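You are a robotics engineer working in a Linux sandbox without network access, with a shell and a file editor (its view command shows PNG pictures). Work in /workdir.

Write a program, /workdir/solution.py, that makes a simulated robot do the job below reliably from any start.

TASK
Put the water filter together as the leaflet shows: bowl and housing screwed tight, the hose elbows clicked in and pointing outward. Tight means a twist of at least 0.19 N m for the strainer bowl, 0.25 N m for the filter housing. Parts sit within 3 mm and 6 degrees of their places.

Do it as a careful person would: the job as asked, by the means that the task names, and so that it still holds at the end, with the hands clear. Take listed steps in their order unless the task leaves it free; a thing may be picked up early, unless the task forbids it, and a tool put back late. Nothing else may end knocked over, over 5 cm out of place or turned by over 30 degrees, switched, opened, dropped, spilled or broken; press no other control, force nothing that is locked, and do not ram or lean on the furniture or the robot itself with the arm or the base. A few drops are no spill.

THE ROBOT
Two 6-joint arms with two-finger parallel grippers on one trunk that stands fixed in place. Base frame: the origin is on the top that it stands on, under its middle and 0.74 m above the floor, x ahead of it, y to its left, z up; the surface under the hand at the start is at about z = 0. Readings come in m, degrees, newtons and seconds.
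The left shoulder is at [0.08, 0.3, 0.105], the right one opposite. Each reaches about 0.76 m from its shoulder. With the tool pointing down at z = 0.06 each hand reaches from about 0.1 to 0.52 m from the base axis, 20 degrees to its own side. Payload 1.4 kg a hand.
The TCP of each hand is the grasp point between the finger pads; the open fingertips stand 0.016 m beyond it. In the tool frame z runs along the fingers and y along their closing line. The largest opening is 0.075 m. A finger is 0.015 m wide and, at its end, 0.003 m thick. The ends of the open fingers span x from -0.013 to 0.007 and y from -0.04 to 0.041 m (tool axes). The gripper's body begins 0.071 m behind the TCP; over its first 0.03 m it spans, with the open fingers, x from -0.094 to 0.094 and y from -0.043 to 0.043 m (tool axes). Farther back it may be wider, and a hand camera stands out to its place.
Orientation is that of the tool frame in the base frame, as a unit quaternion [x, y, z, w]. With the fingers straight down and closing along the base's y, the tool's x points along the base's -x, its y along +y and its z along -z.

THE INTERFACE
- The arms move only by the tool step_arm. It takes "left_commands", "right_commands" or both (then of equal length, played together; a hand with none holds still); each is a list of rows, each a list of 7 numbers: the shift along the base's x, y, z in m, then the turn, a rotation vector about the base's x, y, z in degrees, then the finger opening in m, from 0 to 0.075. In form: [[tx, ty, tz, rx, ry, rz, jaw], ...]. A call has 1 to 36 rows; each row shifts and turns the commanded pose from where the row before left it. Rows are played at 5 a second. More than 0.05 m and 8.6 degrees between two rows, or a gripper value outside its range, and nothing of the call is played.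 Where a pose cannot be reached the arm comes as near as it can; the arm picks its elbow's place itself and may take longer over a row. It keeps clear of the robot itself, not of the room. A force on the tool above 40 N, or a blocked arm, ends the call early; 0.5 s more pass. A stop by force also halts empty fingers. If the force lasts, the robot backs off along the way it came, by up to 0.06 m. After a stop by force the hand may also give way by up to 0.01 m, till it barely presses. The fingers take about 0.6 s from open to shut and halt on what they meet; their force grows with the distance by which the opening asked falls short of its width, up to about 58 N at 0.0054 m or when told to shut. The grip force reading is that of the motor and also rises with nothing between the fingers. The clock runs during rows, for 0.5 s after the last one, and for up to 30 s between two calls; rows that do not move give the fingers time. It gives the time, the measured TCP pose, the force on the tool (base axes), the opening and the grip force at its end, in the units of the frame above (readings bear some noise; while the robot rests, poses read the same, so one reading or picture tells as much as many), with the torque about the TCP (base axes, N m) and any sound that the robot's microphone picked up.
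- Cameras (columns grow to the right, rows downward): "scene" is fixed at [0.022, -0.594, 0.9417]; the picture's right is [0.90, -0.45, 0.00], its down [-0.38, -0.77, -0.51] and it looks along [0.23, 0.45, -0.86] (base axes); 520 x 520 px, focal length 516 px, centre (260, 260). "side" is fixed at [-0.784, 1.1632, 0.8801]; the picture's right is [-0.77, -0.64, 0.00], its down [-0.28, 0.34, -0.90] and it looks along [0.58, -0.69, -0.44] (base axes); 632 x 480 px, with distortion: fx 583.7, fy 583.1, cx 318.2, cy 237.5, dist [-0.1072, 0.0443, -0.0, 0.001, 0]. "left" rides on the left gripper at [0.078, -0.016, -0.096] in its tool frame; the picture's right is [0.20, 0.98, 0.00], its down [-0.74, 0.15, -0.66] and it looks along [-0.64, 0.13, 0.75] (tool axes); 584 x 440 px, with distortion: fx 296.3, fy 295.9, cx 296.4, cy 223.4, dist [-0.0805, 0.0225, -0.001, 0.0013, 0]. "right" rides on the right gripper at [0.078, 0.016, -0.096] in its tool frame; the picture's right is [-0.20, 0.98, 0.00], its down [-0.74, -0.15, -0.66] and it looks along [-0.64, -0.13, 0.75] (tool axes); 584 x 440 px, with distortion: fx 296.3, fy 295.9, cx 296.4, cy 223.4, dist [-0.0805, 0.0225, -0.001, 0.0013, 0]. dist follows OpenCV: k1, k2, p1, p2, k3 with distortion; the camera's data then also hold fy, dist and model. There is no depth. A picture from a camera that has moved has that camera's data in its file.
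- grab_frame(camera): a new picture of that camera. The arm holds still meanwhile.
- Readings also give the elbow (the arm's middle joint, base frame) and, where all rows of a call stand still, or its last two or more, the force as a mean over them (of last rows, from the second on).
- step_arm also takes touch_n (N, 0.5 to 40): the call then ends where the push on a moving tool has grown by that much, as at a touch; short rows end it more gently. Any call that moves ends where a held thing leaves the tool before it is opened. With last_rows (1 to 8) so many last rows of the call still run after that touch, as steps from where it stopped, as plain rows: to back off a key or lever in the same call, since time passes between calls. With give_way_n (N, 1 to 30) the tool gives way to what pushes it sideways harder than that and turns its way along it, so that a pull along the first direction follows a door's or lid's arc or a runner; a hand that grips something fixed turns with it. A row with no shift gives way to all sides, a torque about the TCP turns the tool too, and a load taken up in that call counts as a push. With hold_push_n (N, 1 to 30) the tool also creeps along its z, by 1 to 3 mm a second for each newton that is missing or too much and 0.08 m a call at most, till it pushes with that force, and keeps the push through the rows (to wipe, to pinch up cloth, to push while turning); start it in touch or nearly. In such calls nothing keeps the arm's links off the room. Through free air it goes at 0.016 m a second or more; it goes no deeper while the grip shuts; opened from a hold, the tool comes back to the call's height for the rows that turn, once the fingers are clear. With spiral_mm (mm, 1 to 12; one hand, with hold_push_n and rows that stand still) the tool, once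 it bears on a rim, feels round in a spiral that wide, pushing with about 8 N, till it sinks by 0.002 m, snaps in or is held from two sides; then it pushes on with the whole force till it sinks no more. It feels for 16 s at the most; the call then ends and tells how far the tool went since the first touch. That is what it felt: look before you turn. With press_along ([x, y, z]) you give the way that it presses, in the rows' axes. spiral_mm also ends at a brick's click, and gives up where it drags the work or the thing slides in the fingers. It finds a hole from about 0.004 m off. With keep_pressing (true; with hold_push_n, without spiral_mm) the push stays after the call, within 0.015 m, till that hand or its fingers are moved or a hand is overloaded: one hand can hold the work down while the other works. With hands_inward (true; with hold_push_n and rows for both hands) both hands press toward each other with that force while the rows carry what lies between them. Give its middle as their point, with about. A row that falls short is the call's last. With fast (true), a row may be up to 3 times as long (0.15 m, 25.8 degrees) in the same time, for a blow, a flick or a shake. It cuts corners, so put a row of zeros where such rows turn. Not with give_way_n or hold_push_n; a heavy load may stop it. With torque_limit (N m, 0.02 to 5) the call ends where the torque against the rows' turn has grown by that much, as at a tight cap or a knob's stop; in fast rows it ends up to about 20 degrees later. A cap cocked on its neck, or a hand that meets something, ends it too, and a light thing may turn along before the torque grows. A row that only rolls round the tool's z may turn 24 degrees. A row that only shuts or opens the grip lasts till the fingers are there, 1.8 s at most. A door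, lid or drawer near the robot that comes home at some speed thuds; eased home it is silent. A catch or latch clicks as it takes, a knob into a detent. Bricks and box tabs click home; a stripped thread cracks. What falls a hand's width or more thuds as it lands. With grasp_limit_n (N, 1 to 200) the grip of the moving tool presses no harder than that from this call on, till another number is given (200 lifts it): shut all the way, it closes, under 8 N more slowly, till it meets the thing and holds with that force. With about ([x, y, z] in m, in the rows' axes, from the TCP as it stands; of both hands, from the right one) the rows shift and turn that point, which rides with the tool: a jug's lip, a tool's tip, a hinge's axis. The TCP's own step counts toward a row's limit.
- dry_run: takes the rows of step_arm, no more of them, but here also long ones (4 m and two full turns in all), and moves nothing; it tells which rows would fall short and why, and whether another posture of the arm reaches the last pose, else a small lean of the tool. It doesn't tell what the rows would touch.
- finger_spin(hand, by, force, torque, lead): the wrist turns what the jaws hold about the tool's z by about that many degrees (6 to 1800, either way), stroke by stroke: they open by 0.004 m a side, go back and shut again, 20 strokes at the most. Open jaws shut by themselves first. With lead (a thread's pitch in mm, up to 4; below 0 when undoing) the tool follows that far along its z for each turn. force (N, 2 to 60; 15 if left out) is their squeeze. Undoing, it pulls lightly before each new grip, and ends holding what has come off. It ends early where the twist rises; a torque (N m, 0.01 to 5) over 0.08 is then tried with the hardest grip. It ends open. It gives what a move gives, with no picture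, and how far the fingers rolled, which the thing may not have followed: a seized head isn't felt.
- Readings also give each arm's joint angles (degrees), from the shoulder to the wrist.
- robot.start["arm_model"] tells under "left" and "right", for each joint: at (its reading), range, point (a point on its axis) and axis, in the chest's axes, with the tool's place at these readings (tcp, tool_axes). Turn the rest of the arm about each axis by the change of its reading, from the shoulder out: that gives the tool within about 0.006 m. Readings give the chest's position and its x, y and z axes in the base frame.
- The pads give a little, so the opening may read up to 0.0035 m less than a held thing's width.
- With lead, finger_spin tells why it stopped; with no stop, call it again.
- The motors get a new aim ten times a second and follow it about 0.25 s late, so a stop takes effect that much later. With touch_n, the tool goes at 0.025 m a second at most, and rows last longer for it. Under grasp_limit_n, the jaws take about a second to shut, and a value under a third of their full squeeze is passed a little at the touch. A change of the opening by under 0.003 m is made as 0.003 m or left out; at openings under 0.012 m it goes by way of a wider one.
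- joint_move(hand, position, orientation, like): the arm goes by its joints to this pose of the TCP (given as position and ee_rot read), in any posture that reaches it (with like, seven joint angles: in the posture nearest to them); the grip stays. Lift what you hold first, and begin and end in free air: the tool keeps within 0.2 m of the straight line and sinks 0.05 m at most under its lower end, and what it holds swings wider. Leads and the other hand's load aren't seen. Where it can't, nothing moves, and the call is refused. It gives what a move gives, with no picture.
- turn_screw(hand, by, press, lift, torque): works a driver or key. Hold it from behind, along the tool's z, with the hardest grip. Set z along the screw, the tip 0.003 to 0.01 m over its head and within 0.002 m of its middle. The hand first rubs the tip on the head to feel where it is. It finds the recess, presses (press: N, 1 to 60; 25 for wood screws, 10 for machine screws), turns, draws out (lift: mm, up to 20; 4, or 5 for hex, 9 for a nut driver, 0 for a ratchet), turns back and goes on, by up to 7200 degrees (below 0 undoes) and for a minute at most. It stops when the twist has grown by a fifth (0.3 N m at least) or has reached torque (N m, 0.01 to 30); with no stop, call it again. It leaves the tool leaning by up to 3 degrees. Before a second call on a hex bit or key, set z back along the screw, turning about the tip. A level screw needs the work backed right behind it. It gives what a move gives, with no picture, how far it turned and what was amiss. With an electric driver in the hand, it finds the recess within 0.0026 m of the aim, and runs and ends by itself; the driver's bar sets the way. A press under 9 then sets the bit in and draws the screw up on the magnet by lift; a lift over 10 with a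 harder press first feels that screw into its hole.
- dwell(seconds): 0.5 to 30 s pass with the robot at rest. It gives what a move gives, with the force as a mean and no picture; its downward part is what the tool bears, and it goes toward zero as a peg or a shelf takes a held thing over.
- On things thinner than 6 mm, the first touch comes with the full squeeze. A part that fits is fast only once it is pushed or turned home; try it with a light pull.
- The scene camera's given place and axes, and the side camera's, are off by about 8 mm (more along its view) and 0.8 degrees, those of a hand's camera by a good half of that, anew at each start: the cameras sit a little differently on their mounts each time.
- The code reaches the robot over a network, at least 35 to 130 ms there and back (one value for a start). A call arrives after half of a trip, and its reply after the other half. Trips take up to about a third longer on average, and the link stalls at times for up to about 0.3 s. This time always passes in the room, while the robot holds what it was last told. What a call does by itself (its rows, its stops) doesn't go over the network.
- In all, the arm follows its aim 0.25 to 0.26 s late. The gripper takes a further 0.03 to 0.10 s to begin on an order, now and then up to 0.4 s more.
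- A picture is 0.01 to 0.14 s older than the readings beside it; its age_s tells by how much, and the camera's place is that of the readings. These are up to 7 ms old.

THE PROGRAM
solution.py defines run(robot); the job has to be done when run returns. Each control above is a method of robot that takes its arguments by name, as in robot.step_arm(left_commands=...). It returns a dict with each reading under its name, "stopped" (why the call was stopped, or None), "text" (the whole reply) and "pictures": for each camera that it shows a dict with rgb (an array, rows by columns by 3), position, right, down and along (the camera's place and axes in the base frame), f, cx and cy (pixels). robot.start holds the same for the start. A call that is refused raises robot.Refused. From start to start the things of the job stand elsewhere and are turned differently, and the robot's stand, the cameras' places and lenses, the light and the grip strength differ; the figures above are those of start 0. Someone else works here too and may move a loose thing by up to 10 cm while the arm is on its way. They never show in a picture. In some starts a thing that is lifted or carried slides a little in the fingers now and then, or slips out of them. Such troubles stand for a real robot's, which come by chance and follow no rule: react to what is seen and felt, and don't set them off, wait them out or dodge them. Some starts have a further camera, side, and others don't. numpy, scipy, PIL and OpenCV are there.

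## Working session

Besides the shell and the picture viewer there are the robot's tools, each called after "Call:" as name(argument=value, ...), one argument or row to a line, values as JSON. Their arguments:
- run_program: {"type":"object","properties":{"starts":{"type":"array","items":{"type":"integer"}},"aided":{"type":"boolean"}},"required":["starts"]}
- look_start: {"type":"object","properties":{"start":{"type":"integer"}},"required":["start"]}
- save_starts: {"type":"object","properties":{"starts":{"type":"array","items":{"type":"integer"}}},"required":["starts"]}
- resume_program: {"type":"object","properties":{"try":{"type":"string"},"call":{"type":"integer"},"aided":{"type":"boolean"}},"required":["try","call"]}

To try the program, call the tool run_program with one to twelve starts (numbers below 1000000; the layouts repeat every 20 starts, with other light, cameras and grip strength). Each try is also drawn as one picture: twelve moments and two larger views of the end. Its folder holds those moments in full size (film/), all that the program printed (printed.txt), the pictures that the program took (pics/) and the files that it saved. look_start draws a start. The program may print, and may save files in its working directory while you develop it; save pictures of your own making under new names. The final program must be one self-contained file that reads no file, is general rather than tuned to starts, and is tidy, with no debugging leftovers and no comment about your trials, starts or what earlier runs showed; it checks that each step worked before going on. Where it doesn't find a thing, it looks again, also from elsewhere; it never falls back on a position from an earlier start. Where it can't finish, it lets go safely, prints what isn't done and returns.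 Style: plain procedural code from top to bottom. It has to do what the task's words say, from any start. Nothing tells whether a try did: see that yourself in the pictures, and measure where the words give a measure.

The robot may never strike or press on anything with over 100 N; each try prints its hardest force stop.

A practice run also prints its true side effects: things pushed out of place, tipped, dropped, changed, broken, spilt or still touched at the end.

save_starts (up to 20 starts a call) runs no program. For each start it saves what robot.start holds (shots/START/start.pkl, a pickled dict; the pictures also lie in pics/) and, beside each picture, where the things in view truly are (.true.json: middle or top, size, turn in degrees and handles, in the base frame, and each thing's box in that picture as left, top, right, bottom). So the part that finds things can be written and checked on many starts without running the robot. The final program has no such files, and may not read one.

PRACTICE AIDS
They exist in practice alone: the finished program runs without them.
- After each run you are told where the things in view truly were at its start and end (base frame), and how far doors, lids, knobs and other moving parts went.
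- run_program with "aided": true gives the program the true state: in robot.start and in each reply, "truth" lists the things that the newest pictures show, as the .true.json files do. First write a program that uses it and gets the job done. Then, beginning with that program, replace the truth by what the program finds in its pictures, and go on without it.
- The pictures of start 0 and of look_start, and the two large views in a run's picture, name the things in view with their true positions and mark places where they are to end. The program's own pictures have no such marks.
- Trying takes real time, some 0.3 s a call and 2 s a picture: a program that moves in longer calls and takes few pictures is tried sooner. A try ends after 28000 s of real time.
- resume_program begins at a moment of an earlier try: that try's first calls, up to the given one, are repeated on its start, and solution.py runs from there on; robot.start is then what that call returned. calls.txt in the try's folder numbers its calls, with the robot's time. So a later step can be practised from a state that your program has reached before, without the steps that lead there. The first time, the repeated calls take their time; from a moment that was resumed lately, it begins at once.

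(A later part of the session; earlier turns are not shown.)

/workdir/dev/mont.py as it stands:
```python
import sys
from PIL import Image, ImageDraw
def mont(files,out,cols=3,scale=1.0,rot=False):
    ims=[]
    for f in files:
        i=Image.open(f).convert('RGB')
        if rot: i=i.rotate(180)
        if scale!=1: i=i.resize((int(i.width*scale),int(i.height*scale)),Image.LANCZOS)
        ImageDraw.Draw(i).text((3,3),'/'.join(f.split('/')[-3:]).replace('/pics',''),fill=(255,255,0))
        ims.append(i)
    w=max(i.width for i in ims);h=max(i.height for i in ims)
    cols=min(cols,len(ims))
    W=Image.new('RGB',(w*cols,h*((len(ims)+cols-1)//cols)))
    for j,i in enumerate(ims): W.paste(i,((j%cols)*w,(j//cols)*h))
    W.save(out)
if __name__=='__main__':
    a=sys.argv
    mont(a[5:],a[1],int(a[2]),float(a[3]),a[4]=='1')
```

View /tmp/a.png

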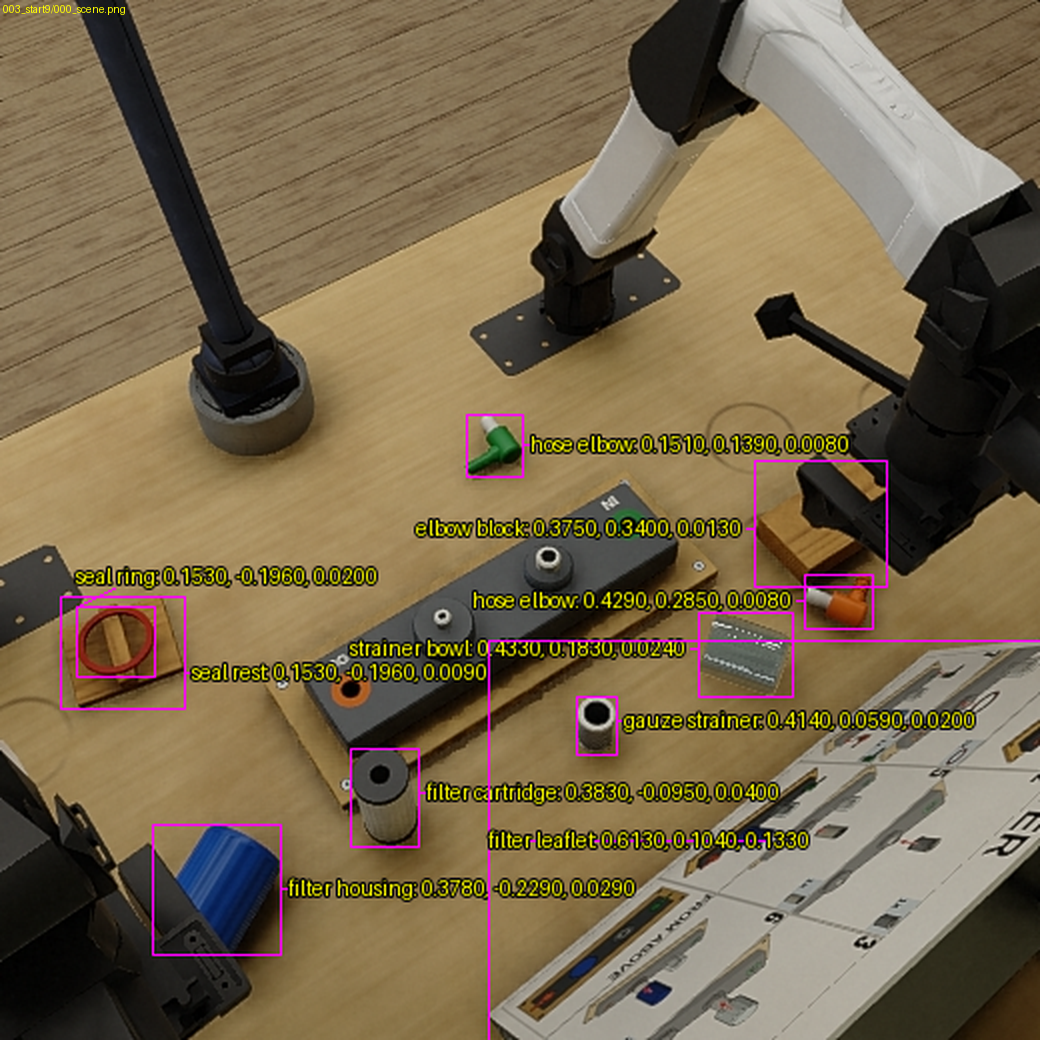

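```bash
cd /workdir; cat > /tmp/k.py <<'EOF'
import pickle,numpy as np,re
from scipy.spatial.transform import Rotation as Rot
np.set_printoptions(precision=4,suppress=True,linewidth=160)
def fk(m,q):
    R=np.eye(3);t=np.zeros(3)
    for i in range(7):
        a=np.array(m['axis'][i])
        if not a.any(): continue
        a=a/np.linalg.norm(a);p=np.array(m['point'][i])
        Ri=Rot.from_rotvec(a*np.radians(q[i]-m['at'][i])).as_matrix()
        t=t+R@(p-Ri@p);R=R@Ri
    return R@np.array(m['tcp'])+t+[0,0,0.105],R@np.array(m['tool_axes']).T
def zero(m,q):
    R=np.eye(3);t=np.zeros(3);out=[]
    for i in range(7):
        a=np.array(m['axis'][i])
        if not a.any(): continue
        a=a/np.linalg.norm(a);p=np.array(m['point'][i])
        out.append(np.r_[R@p+t+[0,0,.105],R@a])
        Ri=Rot.from_rotvec(a*np.radians(q[i]-m['at'][i])).as_matrix()
        t=t+R@(p-Ri@p);R=R@Ri
    return np.array(out)
s=pickle.load(open('shots/0/start.pkl','rb'))
m=s['arm_model']['left']
T=open('runs/002_start0/printed.txt').read()
P=[eval(x) for x in re.findall(r'^left_position: (.*)',T,re.M)]
Q=[eval(x) for x in re.findall(r'^left_ee_rot: (.*)',T,re.M)]
J=[eval(x) for x in re.findall(r'^left_joint angles: (.*)',T,re.M)]
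for p,q,j in zip(P,Q,J):
    pp,R=fk(m,j); print((pp-p)*1000,(Rot.from_matrix(R)*Rot.from_quat(q).inv()).as_rotvec(degrees=True))
for st in (0,12,17):
  s=pickle.load(open(f'shots/{st}/start.pkl','rb'))
  for h in('left','right'):
    m=s['arm_model'][h]
    q=[0,0,0,90,90,90,0]
    print(st,h);print(zero(m,q));print(*fk(m,q))
EOF
python3 /tmp/k.py
```

```text
[-0.1713 -0.0394 -0.113 ] [ 0.0212 -0.0467  0.0057]
[-0.0289  0.0448  0.1719] [0.0531 0.0254 0.0195]
[ 0.0056 -0.3745  0.217 ] [-0.0704 -0.1089  0.0285]
[-0.243   0.1683  0.0132] [-0.0022  0.0733  0.0668]
[ 0.0669  0.2733 -0.5633] [0.0439 0.0255 0.0514]
[0.0275 0.0032 0.0059] [-0.0237  0.0035  0.0276]
[ 0.0481 -0.3656 -0.1446] [ 0.0327 -0.0627 -0.094 ]
[-0.2101 -0.1435 -0.0277] [-0.0484 -0.0513 -0.0446]
0 left
[[ 0.06    0.3     0.0641  0.      0.     -1.    ]
 [ 0.08    0.2999  0.105   0.0001  1.      0.    ]
 [ 0.08    0.3     0.369   0.0001  1.      0.    ]
 [ 0.325   0.2999  0.429   0.0001  1.      0.    ]
 [ 0.3645  0.3     0.355   1.     -0.0001  0.    ]
 [ 0.325   0.2999  0.3197 -0.     -0.0001  1.    ]]
[0.2809 0.3    0.1887] [[-1.      0.0002  0.    ]
 [ 0.0001  1.      0.0001]
 [-0.      0.     -1.    ]]
0 right
[[ 0.06   -0.3     0.0641  0.      0.      1.    ]
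 [ 0.08   -0.2999  0.105   0.      1.      0.    ]
 [ 0.08   -0.3     0.369   0.      1.     -0.    ]
 [ 0.325  -0.3     0.4291  0.      1.     -0.    ]
 [ 0.3645 -0.3     0.355  -1.      0.      0.0001]
 [ 0.3249 -0.3     0.3197 -0.     -0.     -1.    ]]
[ 0.2809 -0.3     0.1888] [[-1.      0.     -0.    ]
 [ 0.      1.     -0.    ]
 [ 0.      0.0001 -1.    ]]
12 left
[[ 0.06    0.3     0.0641  0.      0.     -1.    ]
 [ 0.08    0.3     0.105  -0.0001  1.      0.    ]
 [ 0.0801  0.3     0.369  -0.0001  1.     -0.    ]
 [ 0.325   0.3     0.4291 -0.0001  1.     -0.    ]
 [ 0.3645  0.3     0.355   1.      0.0001  0.0001]
 [ 0.325   0.3     0.3198 -0.0001 -0.      1.    ]]
[0.2811 0.3    0.1888] [[-1.      0.      0.0001]
 [-0.      1.      0.    ]
 [-0.0001  0.     -1.    ]]
12 right
[[ 0.06   -0.3     0.0641  0.      0.      1.    ]
 [ 0.08   -0.3     0.105  -0.      1.      0.    ]
 [ 0.08   -0.3     0.3691 -0.      1.      0.    ]
 [ 0.325  -0.3     0.429  -0.      1.      0.    ]
 [ 0.3645 -0.3     0.3551 -1.     -0.      0.0001]
 [ 0.3249 -0.3     0.3197 -0.      0.     -1.    ]]
[ 0.2809 -0.3     0.1888] [[-1.     -0.     -0.    ]
 [-0.0001  1.      0.    ]
 [ 0.     -0.     -1.    ]]
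17 left
[[ 0.06    0.3     0.0641  0.      0.     -1.    ]
 [ 0.08    0.3     0.105   0.0001  1.      0.    ]
 [ 0.08    0.2999  0.3691  0.0001  1.     -0.    ]
 [ 0.325   0.3     0.4291  0.0001  1.     -0.    ]
 [ 0.3644  0.3     0.355   1.     -0.0001 -0.0001]
 [ 0.325   0.3     0.3197  0.0001  0.      1.    ]]
[0.281  0.3    0.1887] [[-1.      0.0001 -0.0001]
 [ 0.0001  1.     -0.    ]
 [ 0.0001 -0.     -1.    ]]
17 right
[[ 0.06   -0.3     0.0641  0.      0.      1.    ]
 [ 0.08   -0.2999  0.105   0.      1.      0.    ]
 [ 0.08   -0.3     0.369   0.      1.     -0.    ]
 [ 0.325  -0.3     0.4291  0.      1.     -0.    ]
 [ 0.3645 -0.3     0.355  -1.      0.     -0.0001]
 [ 0.325  -0.3     0.3198  0.0001  0.     -1.    ]]
[ 0.2809 -0.3     0.1888] [[-1.      0.      0.0001]
 [ 0.      1.      0.    ]
 [-0.     -0.     -1.    ]]
```

```bash
cd /workdir; df -h /workdir | tail -1; mkdir -p dev/x; cat > dev/x/base.py <<'EOF'
import numpy as np, pickle, time
import cv2
from scipy.spatial.transform import Rotation as Rot
np.set_printoptions(precision=4,suppress=True,linewidth=160)
SIDE={'left':1,'right':-1}
LO=np.radians([-148,-88,-88,-178,-88,-118]); HI=np.radians([148,118,85,-2,88,118])
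DOWN=np.diag([-1.,1,-1])
def rx(a): c,s=np.cos(a),np.sin(a); return np.array([[1,0,0],[0,c,-s],[0,s,c]])
def ry(a): c,s=np.cos(a),np.sin(a); return np.array([[c,0,s],[0,1,0],[-s,0,c]])
def rz(a): c,s=np.cos(a),np.sin(a); return np.array([[c,-s,0],[s,c,0],[0,0,1]])
def frame(R=np.eye(3),p=(0,0,0)):
    T=np.eye(4);T[:3,:3]=R;T[:3,3]=p;return T
def inv(T): return frame(T[:3,:3].T,-T[:3,:3].T@T[:3,3])
def rotvec(R): return cv2.Rodrigues(np.ascontiguousarray(R))[0].ravel()
def rotm(v): return cv2.Rodrigues(np.asarray(v,float))[0]
def unit(v): v=np.asarray(v,float); return v/np.linalg.norm(v)
def chain(h,a):
    F=[frame(rz(a[0]),(0.06,0.3*SIDE[h],0))]
    for R,p in((ry(a[1]),(0.02,0,0.105)),(ry(a[2]),(0,0,0.264)),(ry(a[3]),(0.245,0,0.06)),(rx(a[4]),(0,0,-0.074)),(rz(a[5]),(0,0,0)),(DOWN,(-0.044,0,-0.1663))):
        F.append(F[-1]@frame(R,p))
    return F
def fk(h,a): return chain(h,a)[-1]
def ik(h,T):
    R=T[:3,:3]@DOWN
    w=T[:3,3]-R@[-0.044,0,-0.1663]-[0.06,0.3*SIDE[h],0]
    a1=np.arctan2(w[1],w[0]); M=rz(-a1)@R
    a5=np.arcsin(-M[1,2]); pitch=np.arctan2(M[0,2],M[2,2]); a6=np.arctan2(M[1,0],M[1,1])
    u=np.hypot(w[0],w[1])-0.02+0.074*np.sin(pitch); v=w[2]-0.105+0.074*np.cos(pitch)
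    L1,L2=0.264,np.hypot(0.245,0.06)
    c=(u*u+v*v-L1*L1-L2*L2)/(2*L1*L2)
    if abs(c)>1: return None
    b=np.arccos(c); a2=np.arctan2(u,v)-np.arctan2(L2*np.sin(b),L1+L2*c); a3=b-np.arctan2(0.245,0.06)
    return np.array([a1,a2,a3,pitch-a2-a3,a5,a6])
def ok(a,m=2): return a is not None and np.all(a>LO+np.radians(m)) and np.all(a<HI-np.radians(m)) and a[2]>np.radians(-62)
def joints(r,h):
    q=r[h+'_joint angles'];s=SIDE[h]
    return np.radians([-s*q[0],q[1],q[3]-90,q[4]-90,s*(q[5]-90),s*q[6]])
def read(r,h): return frame(Rot.from_quat(r[h+'_ee_rot']).as_matrix(),r[h+'_position'])
def tool(p,yaw=0,tilt=0,roll=0):
    return frame(rz(np.radians(yaw))@ry(-np.radians(tilt))@rz(np.radians(roll))@DOWN,p)
S={'log':[]}
def call(name,**kw):
    t=time.time()
    r=getattr(S['robot'],name)(**kw)
    e={k:v for k,v in r.items() if k!='pictures'}
    e['pics']={c:{k:v for k,v in p.items() if k!='rgb'} for c,p in r.get('pictures',{}).items()}
    e['call']=name;e['kw']=kw;e['cmd']={h:S['cmd'][h].copy() for h in SIDE};e['wall']=time.time()-t
    if 'left_position' in r: S['r']=r
    else: e.update({k:v for k,v in S['r'].items() if k.startswith(('left','right'))})
    S['log'].append(e)
    if 'truth' in r:
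        S['truth']=r['truth']
    return r
def begin(robot):
    S['robot']=robot;S['r']=robot.start;S['cmd']={h:read(robot.start,h) for h in SIDE};S['jaw']={h:0.075 for h in SIDE}
    S['truth']=robot.start.get('truth')
def save(): pickle.dump(S['log'],open('log.pkl','wb'))
def play(h,poses,jaw=None,still=2,**kw):
    if jaw is not None: S['jaw'][h]=jaw
    poses=list(poses)+[poses[-1]]*still
    while poses:
        part,poses=poses[:36],poses[36:]
        rows=[];P=S['cmd'][h]
        for T in part:
            rows.append([*map(float,T[:3,3]-P[:3,3]),*map(float,np.degrees(rotvec(T[:3,:3]@P[:3,:3].T))),float(S['jaw'][h])]);P=T
        S['cmd'][h]=P
        r=call('step_arm',**{h+'_commands':rows},**kw)
        short=[k for k in r if 'out of reach' in k]
        if r['stopped'] or short:
            print('STOP',r['stopped'],[r[k] for k in short]); S['cmd'][h]=read(r,h); break
    return r
def line(h,T,step=0.025,turn=6,**kw):
    P=S['cmd'][h];d=T[:3,3]-P[:3,3];v=rotvec(T[:3,:3]@P[:3,:3].T)
    n=int(max(1,np.ceil(np.linalg.norm(d)/step),np.ceil(np.degrees(np.linalg.norm(v))/turn)))
    return play(h,[frame(rotm(v*k/n)@P[:3,:3],P[:3,3]+d*k/n) for k in range(1,n+1)],**kw)
def swing(h,T,**kw):
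    a0=ik(h,S['cmd'][h]);a1=ik(h,T)
    n=1
    while True:
        Ps=[fk(h,a0+(a1-a0)*k/n) for k in range(n+1)]
        if all(np.linalg.norm(A[:3,3]-B[:3,3])<0.035 and np.linalg.norm(rotvec(A[:3,:3]@B[:3,:3].T))<np.radians(8) for A,B in zip(Ps,Ps[1:])):break
        n+=1
    return play(h,Ps[1:],**kw)
def grab(c): return call('grab_frame',camera=c)['pictures'][c]
def err(h):
    A=read(S['r'],h);B=S['cmd'][h]
    return np.r_[(A[:3,3]-B[:3,3])*1000,np.degrees(rotvec(A[:3,:3]@B[:3,:3].T))]
EOF
cat > dev/x/e1.py <<'EOF'
def run(robot):
    begin(robot)
    h='left'
    print(robot.dry_run(left_commands=[[0,0,0.2,0,0,0,0.07]])['text'])
    print(robot.dry_run(left_commands=[[0,0,0.02,0,0,0,0.07]])['text'])
    T0=tool([0.30,0.08,0.13],-35,10)
    swing(h,T0); print(err(h).round(1))
    for ax in range(3):
        for sgn in [1]*8+[-1]*12+[1]*4:
            T=S['cmd'][h].copy();T[ax,3]+=sgn*0.001
            r=line(h,T)
            print(ax,((S['cmd'][h]-T0)[:3,3]*1000).round(1),((read(r,h)-T0)[:3,3]*1000).round(1),err(h)[3:].round(1),np.degrees(joints(r,h)-ik(h,T)).round(1),r['left_mean force'])
    for k in range(3):
        r=call('dwell',seconds=2); print(err(h).round(1))
    save()
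EOF
cat dev/x/base.py dev/x/e1.py > solution.py
python3 - <<'EOF'
import sys; sys.path.insert(0,'dev/x')
from base import *
for h in SIDE:
  for i in range(5):
    a=LO+(HI-LO)*np.random.rand(6)*0.5+(HI-LO)*0.25
    print(np.abs(ik(h,fk(h,a))-a).max())
s=pickle.load(open('shots/17/start.pkl','rb'))
for h in SIDE: print(fk(h,joints(s,h))-read(s,h))
EOF
```

```text
/dev/vda        252G  1.5G   80G   2% /
4.440892098500626e-16
1.1102230246251565e-16
3.3306690738754696e-16
5.551115123125783e-16
2.220446049250313e-16
1.1102230246251565e-16
4.440892098500626e-16
3.3306690738754696e-16
3.3306690738754696e-16
4.440892098500626e-16
[[ 0.      0.0017 -0.0005  0.0001]
 [ 0.0017  0.      0.0009 -0.0005]
 [ 0.0005  0.0009  0.     -0.0003]
 [ 0.      0.      0.      0.    ]]
[[-0.      0.0023  0.0014 -0.    ]
 [ 0.0022  0.      0.0008 -0.0001]
 [-0.0014  0.0007 -0.      0.0002]
 [ 0.      0.      0.      0.    ]]
```

Call:
run_program(
  starts=[0],
)

```text
start 0: the program ran to its end; ended at 94 s after 78 calls; force stops 0; side effects: none; picture: runs/004_start0/film.png
truly, at the start (base frame, m): gauze strainer middle [0.287, 0.211, 0.02], turned -105.0 degrees; seal ring middle [0.271, -0.29, 0.02], turned 65.0 degrees; filter cartridge middle [0.287, -0.459, 0.04], turned 159.0 degrees; strainer bowl middle [0.162, 0.207, 0.024], turned 65.0 degrees; filter housing middle [0.502, -0.279, 0.029], turned -43.0 degrees; hose elbow middle [0.26, 0.431, 0.008], turned 85.0 degrees; hose elbow middle [0.219, 0.08, 0.014], turned 53.0 degrees; elbow block middle [0.375, 0.29, 0.013], turned -90.0 degrees; seal rest middle [0.271, -0.29, 0.009], turned -115.0 degrees; filter leaflet middle [0.591, 0.039, 0.133], turned -82.0 degrees
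truly, at the end (base frame, m): gauze strainer middle [0.287, 0.211, 0.02], turned -105.0 degrees; seal ring middle [0.271, -0.29, 0.02], turned 65.0 degrees; filter cartridge middle [0.287, -0.459, 0.04], turned 159.0 degrees; strainer bowl middle [0.162, 0.207, 0.024], turned 65.0 degrees; filter housing middle [0.502, -0.279, 0.029], turned -43.0 degrees; hose elbow middle [0.26, 0.431, 0.008], turned 85.0 degrees; hose elbow middle [0.219, 0.08, 0.014], turned 53.0 degrees; seal rest middle [0.271, -0.29, 0.009], turned -115.0 degrees; elbow block middle [0.375, 0.29, 0.013], turned -90.0 degrees; filter leaflet middle [0.591, 0.039, 0.133], turned -82.0 degrees
-0.   0.   0.4 -0.3 -0.3  0. ] [-0.41, 0.09, -0.37]
2 [ 0. -0.  2.] [-0.8 -0.4  0.5] [-0.1  0.3 -0.1] [-0.   0.   0.3 -0.2 -0.3  0. ] [-0.25, 0.21, -0.4]
2 [ 0. -0.  3.] [-0.4 -0.4  2. ] [-0.1  0.3 -0.1] [-0.   0.   0.2 -0.2 -0.3  0. ] [-0.28, 0.34, 0.12]
2 [ 0. -0.  4.] [-0.9 -0.1  2.1] [-0.1  0.3 -0.1] [-0.  -0.   0.4 -0.3 -0.3  0. ] [-0.12, -0.17, -0.54]
2 [ 0. -0.  5.] [-0.3 -0.6  3.9] [-0.3  0.2 -0.1] [-0.  -0.   0.2 -0.3 -0.3  0. ] [-0.44, 0.12, -0.44]
2 [ 0. -0.  6.] [-0.5 -0.6  4.7] [-0.2  0.2 -0.1] [-0.  -0.   0.3 -0.2 -0.3  0. ] [-0.52, 0.22, -0.65]
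2 [ 0. -0.  7.] [-0.6 -0.4  5.9] [-0.2  0.2 -0.1] [-0.  -0.1  0.3 -0.3 -0.3  0. ] [0.23, -0.23, -0.01]
2 [ 0. -0.  8.] [-0.5 -0.2  7.1] [-0.3  0.2 -0.1] [-0.  -0.1  0.3 -0.3 -0.3  0. ] [-0.64, 0.6, -0.59]
2 [ 0. -0.  7.] [-0.5 -0.2  7.1] [-0.3  0.2 -0.1] [-0.  -0.1  0.  -0.1 -0.3  0. ] [-0.74, 0.07, -0.15]
2 [ 0. -0.  6.] [-0.7 -0.5  5.9] [-0.3  0.2 -0.1] [-0.  -0.   0.1 -0.1 -0.3  0. ] [0.46, -0.63, 0.27]
2 [ 0. -0.  5.] [-0.7 -0.5  5.9] [-0.3  0.2 -0.1] [-0.  -0.  -0.2  0.1 -0.3  0. ] [0.11, -0.39, 0.35]
2 [ 0. -0.  4.] [-0.5 -0.8  4.5] [-0.3  0.2 -0.1] [-0.  -0.  -0.1  0.  -0.3  0. ] [-0.26, 0.28, 0.19]
2 [ 0. -0.  3.] [-0.4 -0.7  3.3] [-0.3  0.2 -0.1] [-0.   0.  -0.1  0.1 -0.3  0. ] [0.52, -0.46, 0.28]
2 [ 0. -0.  2.] [-0.6 -1.1  2.2] [-0.3  0.2 -0.1] [-0.   0.  -0.1  0.1 -0.3  0. ] [0.43, -0.75, 0.44]
2 [ 0. -0.  1.] [-0.5 -0.6  1. ] [-0.2  0.2 -0.1] [-0.   0.  -0.   0.  -0.3  0. ] [0.58, -0.18, 0.29]
2 [ 0. -0. -0.] [-0.6 -0.7 -0.6] [-0.2  0.2 -0.1] [-0.   0.   0.  -0.  -0.3  0. ] [0.24, -0.66, 0.13]
2 [ 0. -0. -1.] [-0.7 -0.6 -1.3] [-0.1  0.3 -0.1] [-0.   0.  -0.   0.1 -0.3  0. ] [0.46, -1.0, 0.43]
2 [ 0. -0. -2.] [-0.8 -0.5 -2.4] [-0.1  0.3 -0.1] [-0.   0.1  0.1  0.1 -0.3  0. ] [0.84, -0.65, 0.0]
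2 [ 0. -0. -3.] [-1.  -0.1 -3.6] [-0.1  0.4 -0.1] [-0.   0.1  0.1  0.1 -0.3  0. ] [0.59, -0.21, 0.09]
2 [ 0. -0. -4.] [-1.2 -0.3 -4.9] [-0.1  0.4 -0.1] [-0.  -0.   0.2  0.1 -0.3  0. ] [0.66, -0.79, 0.4]
2 [ 0. -0. -3.] [-1.7  0.2 -4.8] [-0.   0.5 -0.1] [-0.  -0.   0.4 -0.1 -0.3  0. ] [-0.12, 0.45, -0.61]
2 [ 0. -0. -2.] [-1.5  0.2 -4.7] [-0.   0.5 -0.1] [-0.  -0.   0.7 -0.3 -0.3  0. ] [0.05, -0.08, -0.13]
2 [ 0. -0. -1.] [-1.3  0.2 -3.3] [-0.1  0.4 -0.1] [-0.  -0.1  0.5 -0.2 -0.3  0. ] [-0.2, 0.29, -0.44]
2 [ 0. -0. -0.] [-1.  -0.2 -1.3] [-0.1  0.3 -0.1] [-0.  -0.1  0.3 -0.1 -0.3  0. ] [-0.26, 0.18, -0.69]
[-1.  -0.2 -1.3 -0.1  0.3 -0.1]
[-1.  -0.2 -1.3 -0.1  0.3 -0.1]
[-1.  -0.2 -1.3 -0.1  0.3 -0.1]
```

```bash
cd /workdir; ls runs/004_start0; head -56 runs/004_start0/printed.txt | cut -c1-250 | awk 'NR<8 || NR%2==0'
```

```text
calls.txt
film
film.png
log.pkl
pics
printed.txt
solution.py
left hand would fall short: row 1 (row 1: joint 4 at its end (1 is at the shoulder); short by 0.166 m and 0.0 degrees; no clear posture reaches the last pose from here)
every row is in reach
[-0.3 -1.1 -0.4 -0.2  0.3 -0.2]
0 [ 1. -0. -0.] [ 0.  -0.8 -0.5] [-0.2  0.3 -0.2] [-0.1 -0.   0.1 -0.1 -0.3  0. ] [-0.45, 0.05, -0.39]
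0 [ 2. -0. -0.] [ 0.4 -0.9 -0.1] [-0.3  0.2 -0.1] [-0.1 -0.2  0.1 -0.1 -0.3  0.1] [-0.8, 0.19, -0.34]
0 [ 3. -0. -0.] [ 1.2 -1.3  0.3] [-0.3  0.1 -0.1] [-0.2 -0.3  0.2 -0.2 -0.3  0.2] [-1.06, 0.37, -0.17]
0 [ 4. -0. -0.] [ 2.6 -0.6  0.5] [-0.3 -0.  -0.1] [-0.2 -0.3  0.2 -0.2 -0.3  0.2] [-0.93, 0.56, -0.43]
0 [ 5. -0. -0.] [ 4.4 -0.2  1. ] [-0.3  0.   0. ] [ 0.  -0.3  0.2 -0.1 -0.2  0.1] [-0.62, 0.37, -0.38]
0 [ 7. -0. -0.] [ 5.5 -0.8  1.2] [-0.3  0.   0. ] [-0.1 -0.3  0.2 -0.1 -0.2  0.2] [-0.67, 0.47, -0.23]
0 [ 7. -0. -0.] [ 6.4 -0.9  0.3] [-0.2 -0.   0. ] [-0.1 -0.1  0.1 -0.1 -0.2  0.2] [0.23, -0.87, 0.15]
0 [ 5. -0. -0.] [ 5.3 -0.7 -0.3] [-0.2  0.1 -0.1] [ 0.   0.2 -0.1 -0.  -0.2 -0. ] [0.72, -0.92, 0.21]
0 [ 3. -0. -0.] [ 3.5 -0.2 -1.1] [-0.2  0.2 -0.1] [ 0.2  0.2 -0.1 -0.1 -0.3 -0.2] [0.81, -0.45, 0.69]
0 [ 1. -0. -0.] [ 2.9 -0.1 -0.4] [-0.1  0.2 -0.2] [ 0.3  0.4 -0.3  0.  -0.3 -0.4] [0.68, -0.51, 0.07]
0 [-1. -0. -0.] [-0.8  0.3 -0.8] [-0.1  0.3 -0.2] [ 0.2  0.1  0.1 -0.  -0.4 -0.3] [0.65, -0.15, -0.21]
0 [-3. -0. -0.] [-1.9 -0.2 -0.6] [-0.1  0.3 -0.2] [ 0.2  0.3 -0.2 -0.  -0.4 -0.3] [0.31, -0.32, 0.46]
0 [-3. -0. -0.] [-2.5  0.4 -0.6] [-0.1  0.3 -0.2] [ 0.2  0.1 -0.1 -0.  -0.4 -0.3] [-0.14, 0.07, -0.44]
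0 [-1. -0. -0.] [-1.7  1.  -0.6] [-0.1  0.3 -0.1] [ 0.2 -0.2  0.3 -0.1 -0.4 -0.2] [0.27, -0.19, -0.07]
1 [ 0.  1. -0.] [-1.2  0.4  0. ] [-0.3  0.2 -0.1] [-0.  -0.1  0.1 -0.1 -0.3  0. ] [0.26, -0.51, 0.25]
1 [ 0.  3. -0.] [-0.4  2.  -0.5] [-0.2  0.2 -0.1] [-0.1  0.2 -0.  -0.  -0.3  0.1] [0.6, -0.65, 0.27]
1 [ 0.  5. -0.] [-0.3  3.9 -0.5] [-0.2  0.2  0. ] [-0.   0.2 -0.2  0.  -0.2  0.1] [0.33, -0.59, 0.0]
1 [ 0.  7. -0.] [-0.3  5.9 -0.3] [-0.   0.3  0. ] [-0.1  0.3 -0.2  0.1 -0.2  0.1] [0.29, -0.73, 0.15]
1 [ 0.  7. -0.] [-0.8  7.6 -1.3] [-0.   0.3  0. ] [ 0.1 -0.   0.4 -0.1 -0.2 -0. ] [-0.34, 0.34, -0.28]
1 [ 0.  5. -0.] [0.1 5.6 1. ] [-0.2  0.1 -0.1] [ 0.2 -0.2  0.1  0.  -0.2 -0.2] [-0.47, 0.63, -0.85]
1 [ 0.  3. -0.] [-0.2  4.8  1. ] [-0.2 -0.  -0.1] [ 0.3 -0.5  0.4 -0.1 -0.3 -0.3] [-0.89, 0.93, -0.63]
1 [ 0.  1. -0.] [0.1 2.5 1. ] [-0.3  0.1 -0.1] [ 0.3 -0.3  0.2 -0.  -0.3 -0.4] [-0.36, 0.29, -0.03]
1 [ 0. -1. -0.] [-0.8  0.2  0.3] [-0.3  0.2 -0.1] [ 0.2 -0.4  0.4 -0.1 -0.4 -0.2] [-0.26, 0.64, -0.63]
1 [ 0. -3. -0.] [-0.4 -2.2  1.2] [-0.3 -0.  -0.2] [ 0.3 -0.4  0.2 -0.1 -0.4 -0.3] [-0.33, 1.25, -0.88]
1 [ 0. -3. -0.] [-0.5 -2.5  0.9] [-0.3  0.1 -0.1] [ 0.2 -0.3  0.2 -0.1 -0.4 -0.3] [-0.09, 0.44, -0.11]
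1 [ 0. -1. -0.] [ 0.  -2.   0.5] [-0.3  0.1  0. ] [ 0.  -0.  -0.1 -0.1 -0.4 -0. ] [0.04, -0.52, 0.43]
2 [ 0. -0.  1.] [-0.8 -0.3 -1. ] [-0.1  0.3 -0.1] [-0.   0.   0.4 -0.3 -0.3  0. ] [-0.41, 0.09, -0.37]
2 [ 0. -0.  3.] [-0.4 -0.4  2. ] [-0.1  0.3 -0.1] [-0.   0.   0.2 -0.2 -0.3  0. ] [-0.28, 0.34, 0.12]
2 [ 0. -0.  5.] [-0.3 -0.6  3.9] [-0.3  0.2 -0.1] [-0.  -0.   0.2 -0.3 -0.3  0. ] [-0.44, 0.12, -0.44]
```

```bash
cd /workdir; cat >> dev/x/base.py <<'EOF'
def cam_frame(p): return frame(np.c_[p['right'],p['down'],p['along']],p['position'])
def mount(robot,h):
    M=inv(read(robot.start,h))@cam_frame(robot.start['pictures'][h]); u,_,v=np.linalg.svd(M[:3,:3]); M[:3,:3]=u@v; return M
GP=np.array([[0,.04,.016],[0,-.04,.016],[0.094,.043,-.071],[0.094,-.043,-.071],[-0.094,.06,-.071],[-0.094,-.06,-.071],[0,.08,-.06],[0,-.08,-.06],[-0.044,0,-0.17]])
def pts(T,P): return np.asarray(P)@T[:3,:3].T+T[:3,3]
def path_ok(h,a0,a1,zmin,xmax):
    for k in np.linspace(0,1,12):
        P=pts(fk(h,a0+(a1-a0)*k),GP)
        if P[:,2].min()<zmin or (P[:,0]-np.clip(P[:,2],0,0.27)*0.3).max()>xmax: return False
    return True
EOF
cat > dev/x/e2.py <<'EOF'
def run(robot):
    begin(robot)
    rng=np.random.default_rng(1)
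    park={h:fk(h,np.radians([25*SIDE[h],0,0,-15,0,0])) for h in SIDE}
    for h in SIDE: swing(h,park[h])
    for h in SIDE:
        M=mount(robot,h); n=0
        swing(h,fk(h,np.radians([-30*SIDE[h],5,0,-15,0,0])))
        while n<32:
            tgt=np.array([0.31,rng.uniform(-0.08,0.11),0.04])
            T=tool([0,0,0],rng.uniform(-80,20)*SIDE[h],rng.uniform(-10,55),rng.uniform(-150,150))
            C=T@M
            d=C[:3,:3]@unit([rng.uniform(-.2,.2),rng.uniform(-0.4,-0.2),1])
            if d[2]>-0.5: continue
            T[:3,3]=tgt-d*rng.uniform(0.16,0.3)-C[:3,3]
            a=ik(h,T)
            if not ok(a,4): continue
            a0=ik(h,S['cmd'][h])
            if not path_ok(h,a0,a,0.095,0.46): continue
            swing(h,T,still=3); grab(h); n+=1
        swing(h,fk(h,np.radians([-30*SIDE[h],5,0,-25,0,0])))
        swing(h,park[h])
    save()
EOF
cat dev/x/base.py dev/x/e2.py > solution.py
```

```text
(no output)
```

Call:
run_program(
  starts=[0,20],
  aided=true,
)

```text
start 0: the program ran to its end; ended at 248 s after 136 calls; force stops 0; side effects: none; picture: runs/005_start0/film.png
truly, at the start (base frame, m): gauze strainer middle [0.287, 0.211, 0.02], turned -105.0 degrees; seal ring middle [0.271, -0.29, 0.02], turned 65.0 degrees; filter cartridge middle [0.287, -0.459, 0.04], turned 159.0 degrees; strainer bowl middle [0.162, 0.207, 0.024], turned 65.0 degrees; filter housing middle [0.502, -0.279, 0.029], turned -43.0 degrees; hose elbow middle [0.26, 0.431, 0.008], turned 85.0 degrees; hose elbow middle [0.219, 0.08, 0.014], turned 53.0 degrees; elbow block middle [0.375, 0.29, 0.013], turned -90.0 degrees; seal rest middle [0.271, -0.29, 0.009], turned -115.0 degrees; filter leaflet middle [0.591, 0.039, 0.133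], turned -82.0 degrees
truly, at the end (base frame, m): gauze strainer middle [0.287, 0.211, 0.02], turned -105.0 degrees; seal ring middle [0.271, -0.29, 0.02], turned 65.0 degrees; filter cartridge middle [0.287, -0.459, 0.04], turned 159.0 degrees; strainer bowl middle [0.162, 0.207, 0.024], turned 65.0 degrees; filter housing middle [0.502, -0.279, 0.029], turned -43.0 degrees; hose elbow middle [0.26, 0.431, 0.008], turned 85.0 degrees; hose elbow middle [0.219, 0.08, 0.014], turned 53.0 degrees; elbow block middle [0.375, 0.29, 0.013], turned -90.0 degrees; seal rest middle [0.271, -0.29, 0.009], turned -115.0 degrees

start 20: the program ran to its end; ended at 246 s after 136 calls; force stops 0; side effects: none; picture: runs/005_start20/film.png
truly, at the start (base frame, m): gauze strainer middle [0.287, 0.211, 0.02], turned -105.0 degrees; seal ring middle [0.271, -0.29, 0.02], turned 65.0 degrees; filter cartridge middle [0.287, -0.459, 0.04], turned 159.0 degrees; strainer bowl middle [0.162, 0.207, 0.024], turned 65.0 degrees; filter housing middle [0.502, -0.279, 0.029], turned -43.0 degrees; hose elbow middle [0.26, 0.431, 0.008], turned 85.0 degrees; hose elbow middle [0.219, 0.08, 0.014], turned 53.0 degrees; elbow block middle [0.375, 0.29, 0.013], turned -90.0 degrees; seal rest middle [0.271, -0.29, 0.009], turned -115.0 degrees; filter leaflet middle [0.591, 0.039, 0.133], turned -82.0 degrees
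truly, at the end (base frame, m): gauze strainer middle [0.287, 0.211, 0.02], turned -105.0 degrees; seal ring middle [0.271, -0.29, 0.02], turned 65.0 degrees; filter cartridge middle [0.287, -0.459, 0.04], turned 159.0 degrees; strainer bowl middle [0.162, 0.207, 0.024], turned 65.0 degrees; filter housing middle [0.502, -0.279, 0.029], turned -43.0 degrees; hose elbow middle [0.26, 0.431, 0.008], turned 85.0 degrees; hose elbow middle [0.219, 0.08, 0.014], turned 53.0 degrees; elbow block middle [0.375, 0.29, 0.013], turned -90.0 degrees; seal rest middle [0.271, -0.29, 0.009], turned -115.0 degrees
```

```bash
cd /workdir; grep STOP runs/005*/printed.txt | head; ls runs/005_start0/pics | wc -l; python3 dev/mont.py /tmp/a.png 4 0.75 1 $(ls runs/005_start0/pics/*png | grep -v 000_ | awk 'NR%4==1')
```

```text
136
```

View /tmp/a.png

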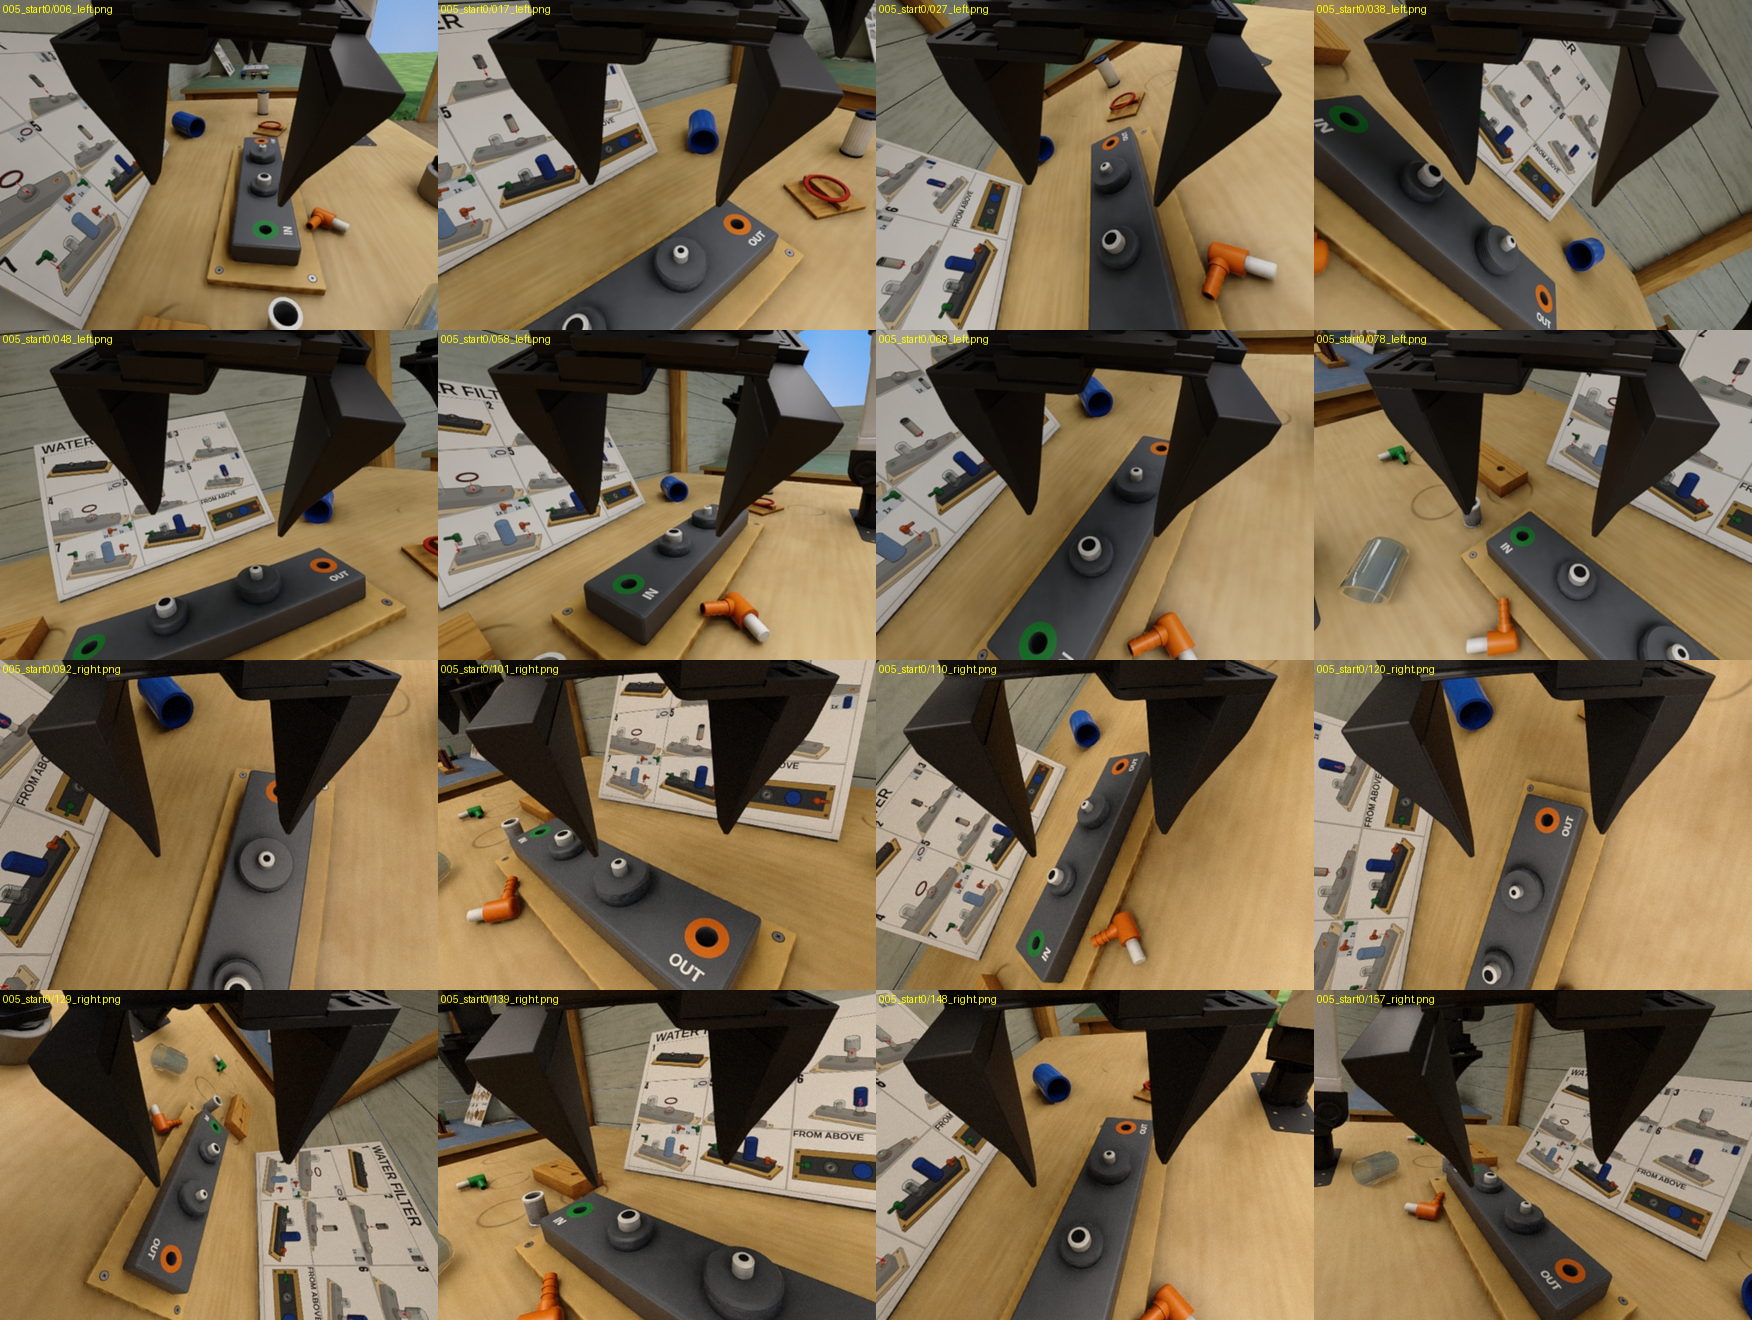

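```bash
cd /workdir; cat > dev/load.py <<'EOF'
import sys,glob,json,pickle,os
sys.path.insert(0,'/workdir/dev/x')
from base import *
def load(run):
    log=pickle.load(open(f'{run}/log.pkl','rb'))
    fs=sorted([f for f in glob.glob(f'{run}/pics/*.png') if not os.path.basename(f).startswith('000_')],key=lambda f:int(os.path.basename(f).split('_')[0]))
    es=[e for e in log if e['call']=='grab_frame']
    assert len(fs)==len(es),(len(fs),len(es))
    out=[]
    for f,e in zip(fs,es):
        c=e['kw']['camera'];p=dict(e['pics'][c]);p['file']=f;p['cam']=c;p['e']=e
        p['rgb']=cv2.imread(f)[:,:,::-1].copy()
        if c in SIDE: p['T']=read(e,c);p['a']=ik(c,p['T'])
        out.append(p)
    return out
def Kd(p): return np.array([[p['f'],0,p['cx']],[0,p.get('fy',p['f']),p['cy']],[0,0,1]]),np.array(p.get('dist',np.zeros(5)),float)
EOF
cat > dev/sfm1.py <<'EOF'
from load import *
V=load('/workdir/runs/005_start0')+load('/workdir/runs/005_start20')
for i,v in enumerate(V): v['run']=i//64
masks={}
for r in (0,1):
  for h in SIDE:
    st=np.stack([cv2.cvtColor(v['rgb'],cv2.COLOR_RGB2GRAY) for v in V if v['cam']==h and v['run']==r])
    m=(np.percentile(st,60,axis=0)<70).astype(np.uint8)
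    masks[r,h]=1-cv2.dilate(m,np.ones((15,15)))
sift=cv2.SIFT_create(contrastThreshold=0.015,enable_precise_upscale=True)
F=[]
for v in V:
    g=cv2.cvtColor(v['rgb'],cv2.COLOR_RGB2GRAY)
    k,d=sift.detectAndCompute(g,masks[v['run'],v['cam']]*255)
    d=np.sqrt(d/d.sum(1,keepdims=True))
    uv=np.array([x.pt for x in k]);K,D=Kd(v)
    n=cv2.undistortPointsIter(uv[:,None],K,D,None,None,(3,30,1e-9))[:,0]
    F.append((uv,n,d.astype(np.float32)))
print([len(f[0]) for f in F][:20],[ (v['f'],v['cx'],v['cy'],v['dist']) for v in V[::32]])
M={}
for i in range(len(V)):
  for j in range(i):
    Ci,Cj=cam_frame(V[i]),cam_frame(V[j])
    if Ci[:3,2]@Cj[:3,2]<0.6: continue
    s=F[i][2]@F[j][2].T
    b=s.argmax(1);top=s.max(1);mut=s.argmax(0)[b]==np.arange(len(b));s[np.arange(len(b)),b]=0;sec=s.max(1)
    g=np.where(mut&(np.sqrt(2-2*top+1e-6)<0.75*np.sqrt(2-2*sec+1e-6)))[0]
    if len(g)<20: continue
    E,m=cv2.findEssentialMat(F[i][1][g],F[j][1][b[g]],np.eye(3),cv2.RANSAC,0.999,0.8/296)
    if E is None or m.sum()<18: continue
    m=m.ravel()>0
    M[i,j]=np.c_[g[m],b[g][m]]
print(len(M),sum(len(x) for x in M.values()))
for v in V: del v['rgb']
pickle.dump((V,[(f[0],f[1]) for f in F],M),open('/tmp/sfm.pkl','wb'))
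EOF
cd dev; time python3 sfm1.py
```

```text
[720, 829, 626, 467, 676, 674, 565, 394, 622, 720, 645, 477, 593, 594, 589, 589, 869, 678, 749, 875] [(296.3, 296.4, 223.4, array([-0.0805,  0.0225, -0.001 ,  0.0013,  0.    ])), (296.3, 296.4, 223.4, array([-0.0805,  0.0225, -0.001 ,  0.0013,  0.    ])), (296.3, 296.4, 223.4, array([-0.0805,  0.0225, -0.001 ,  0.0013,  0.    ])), (296.3, 296.4, 223.4, array([-0.0805,  0.0225, -0.001 ,  0.0013,  0.    ]))]
3130 158776
real	1m6.905s
user	2m5.129s
sys	0m0.971s
```

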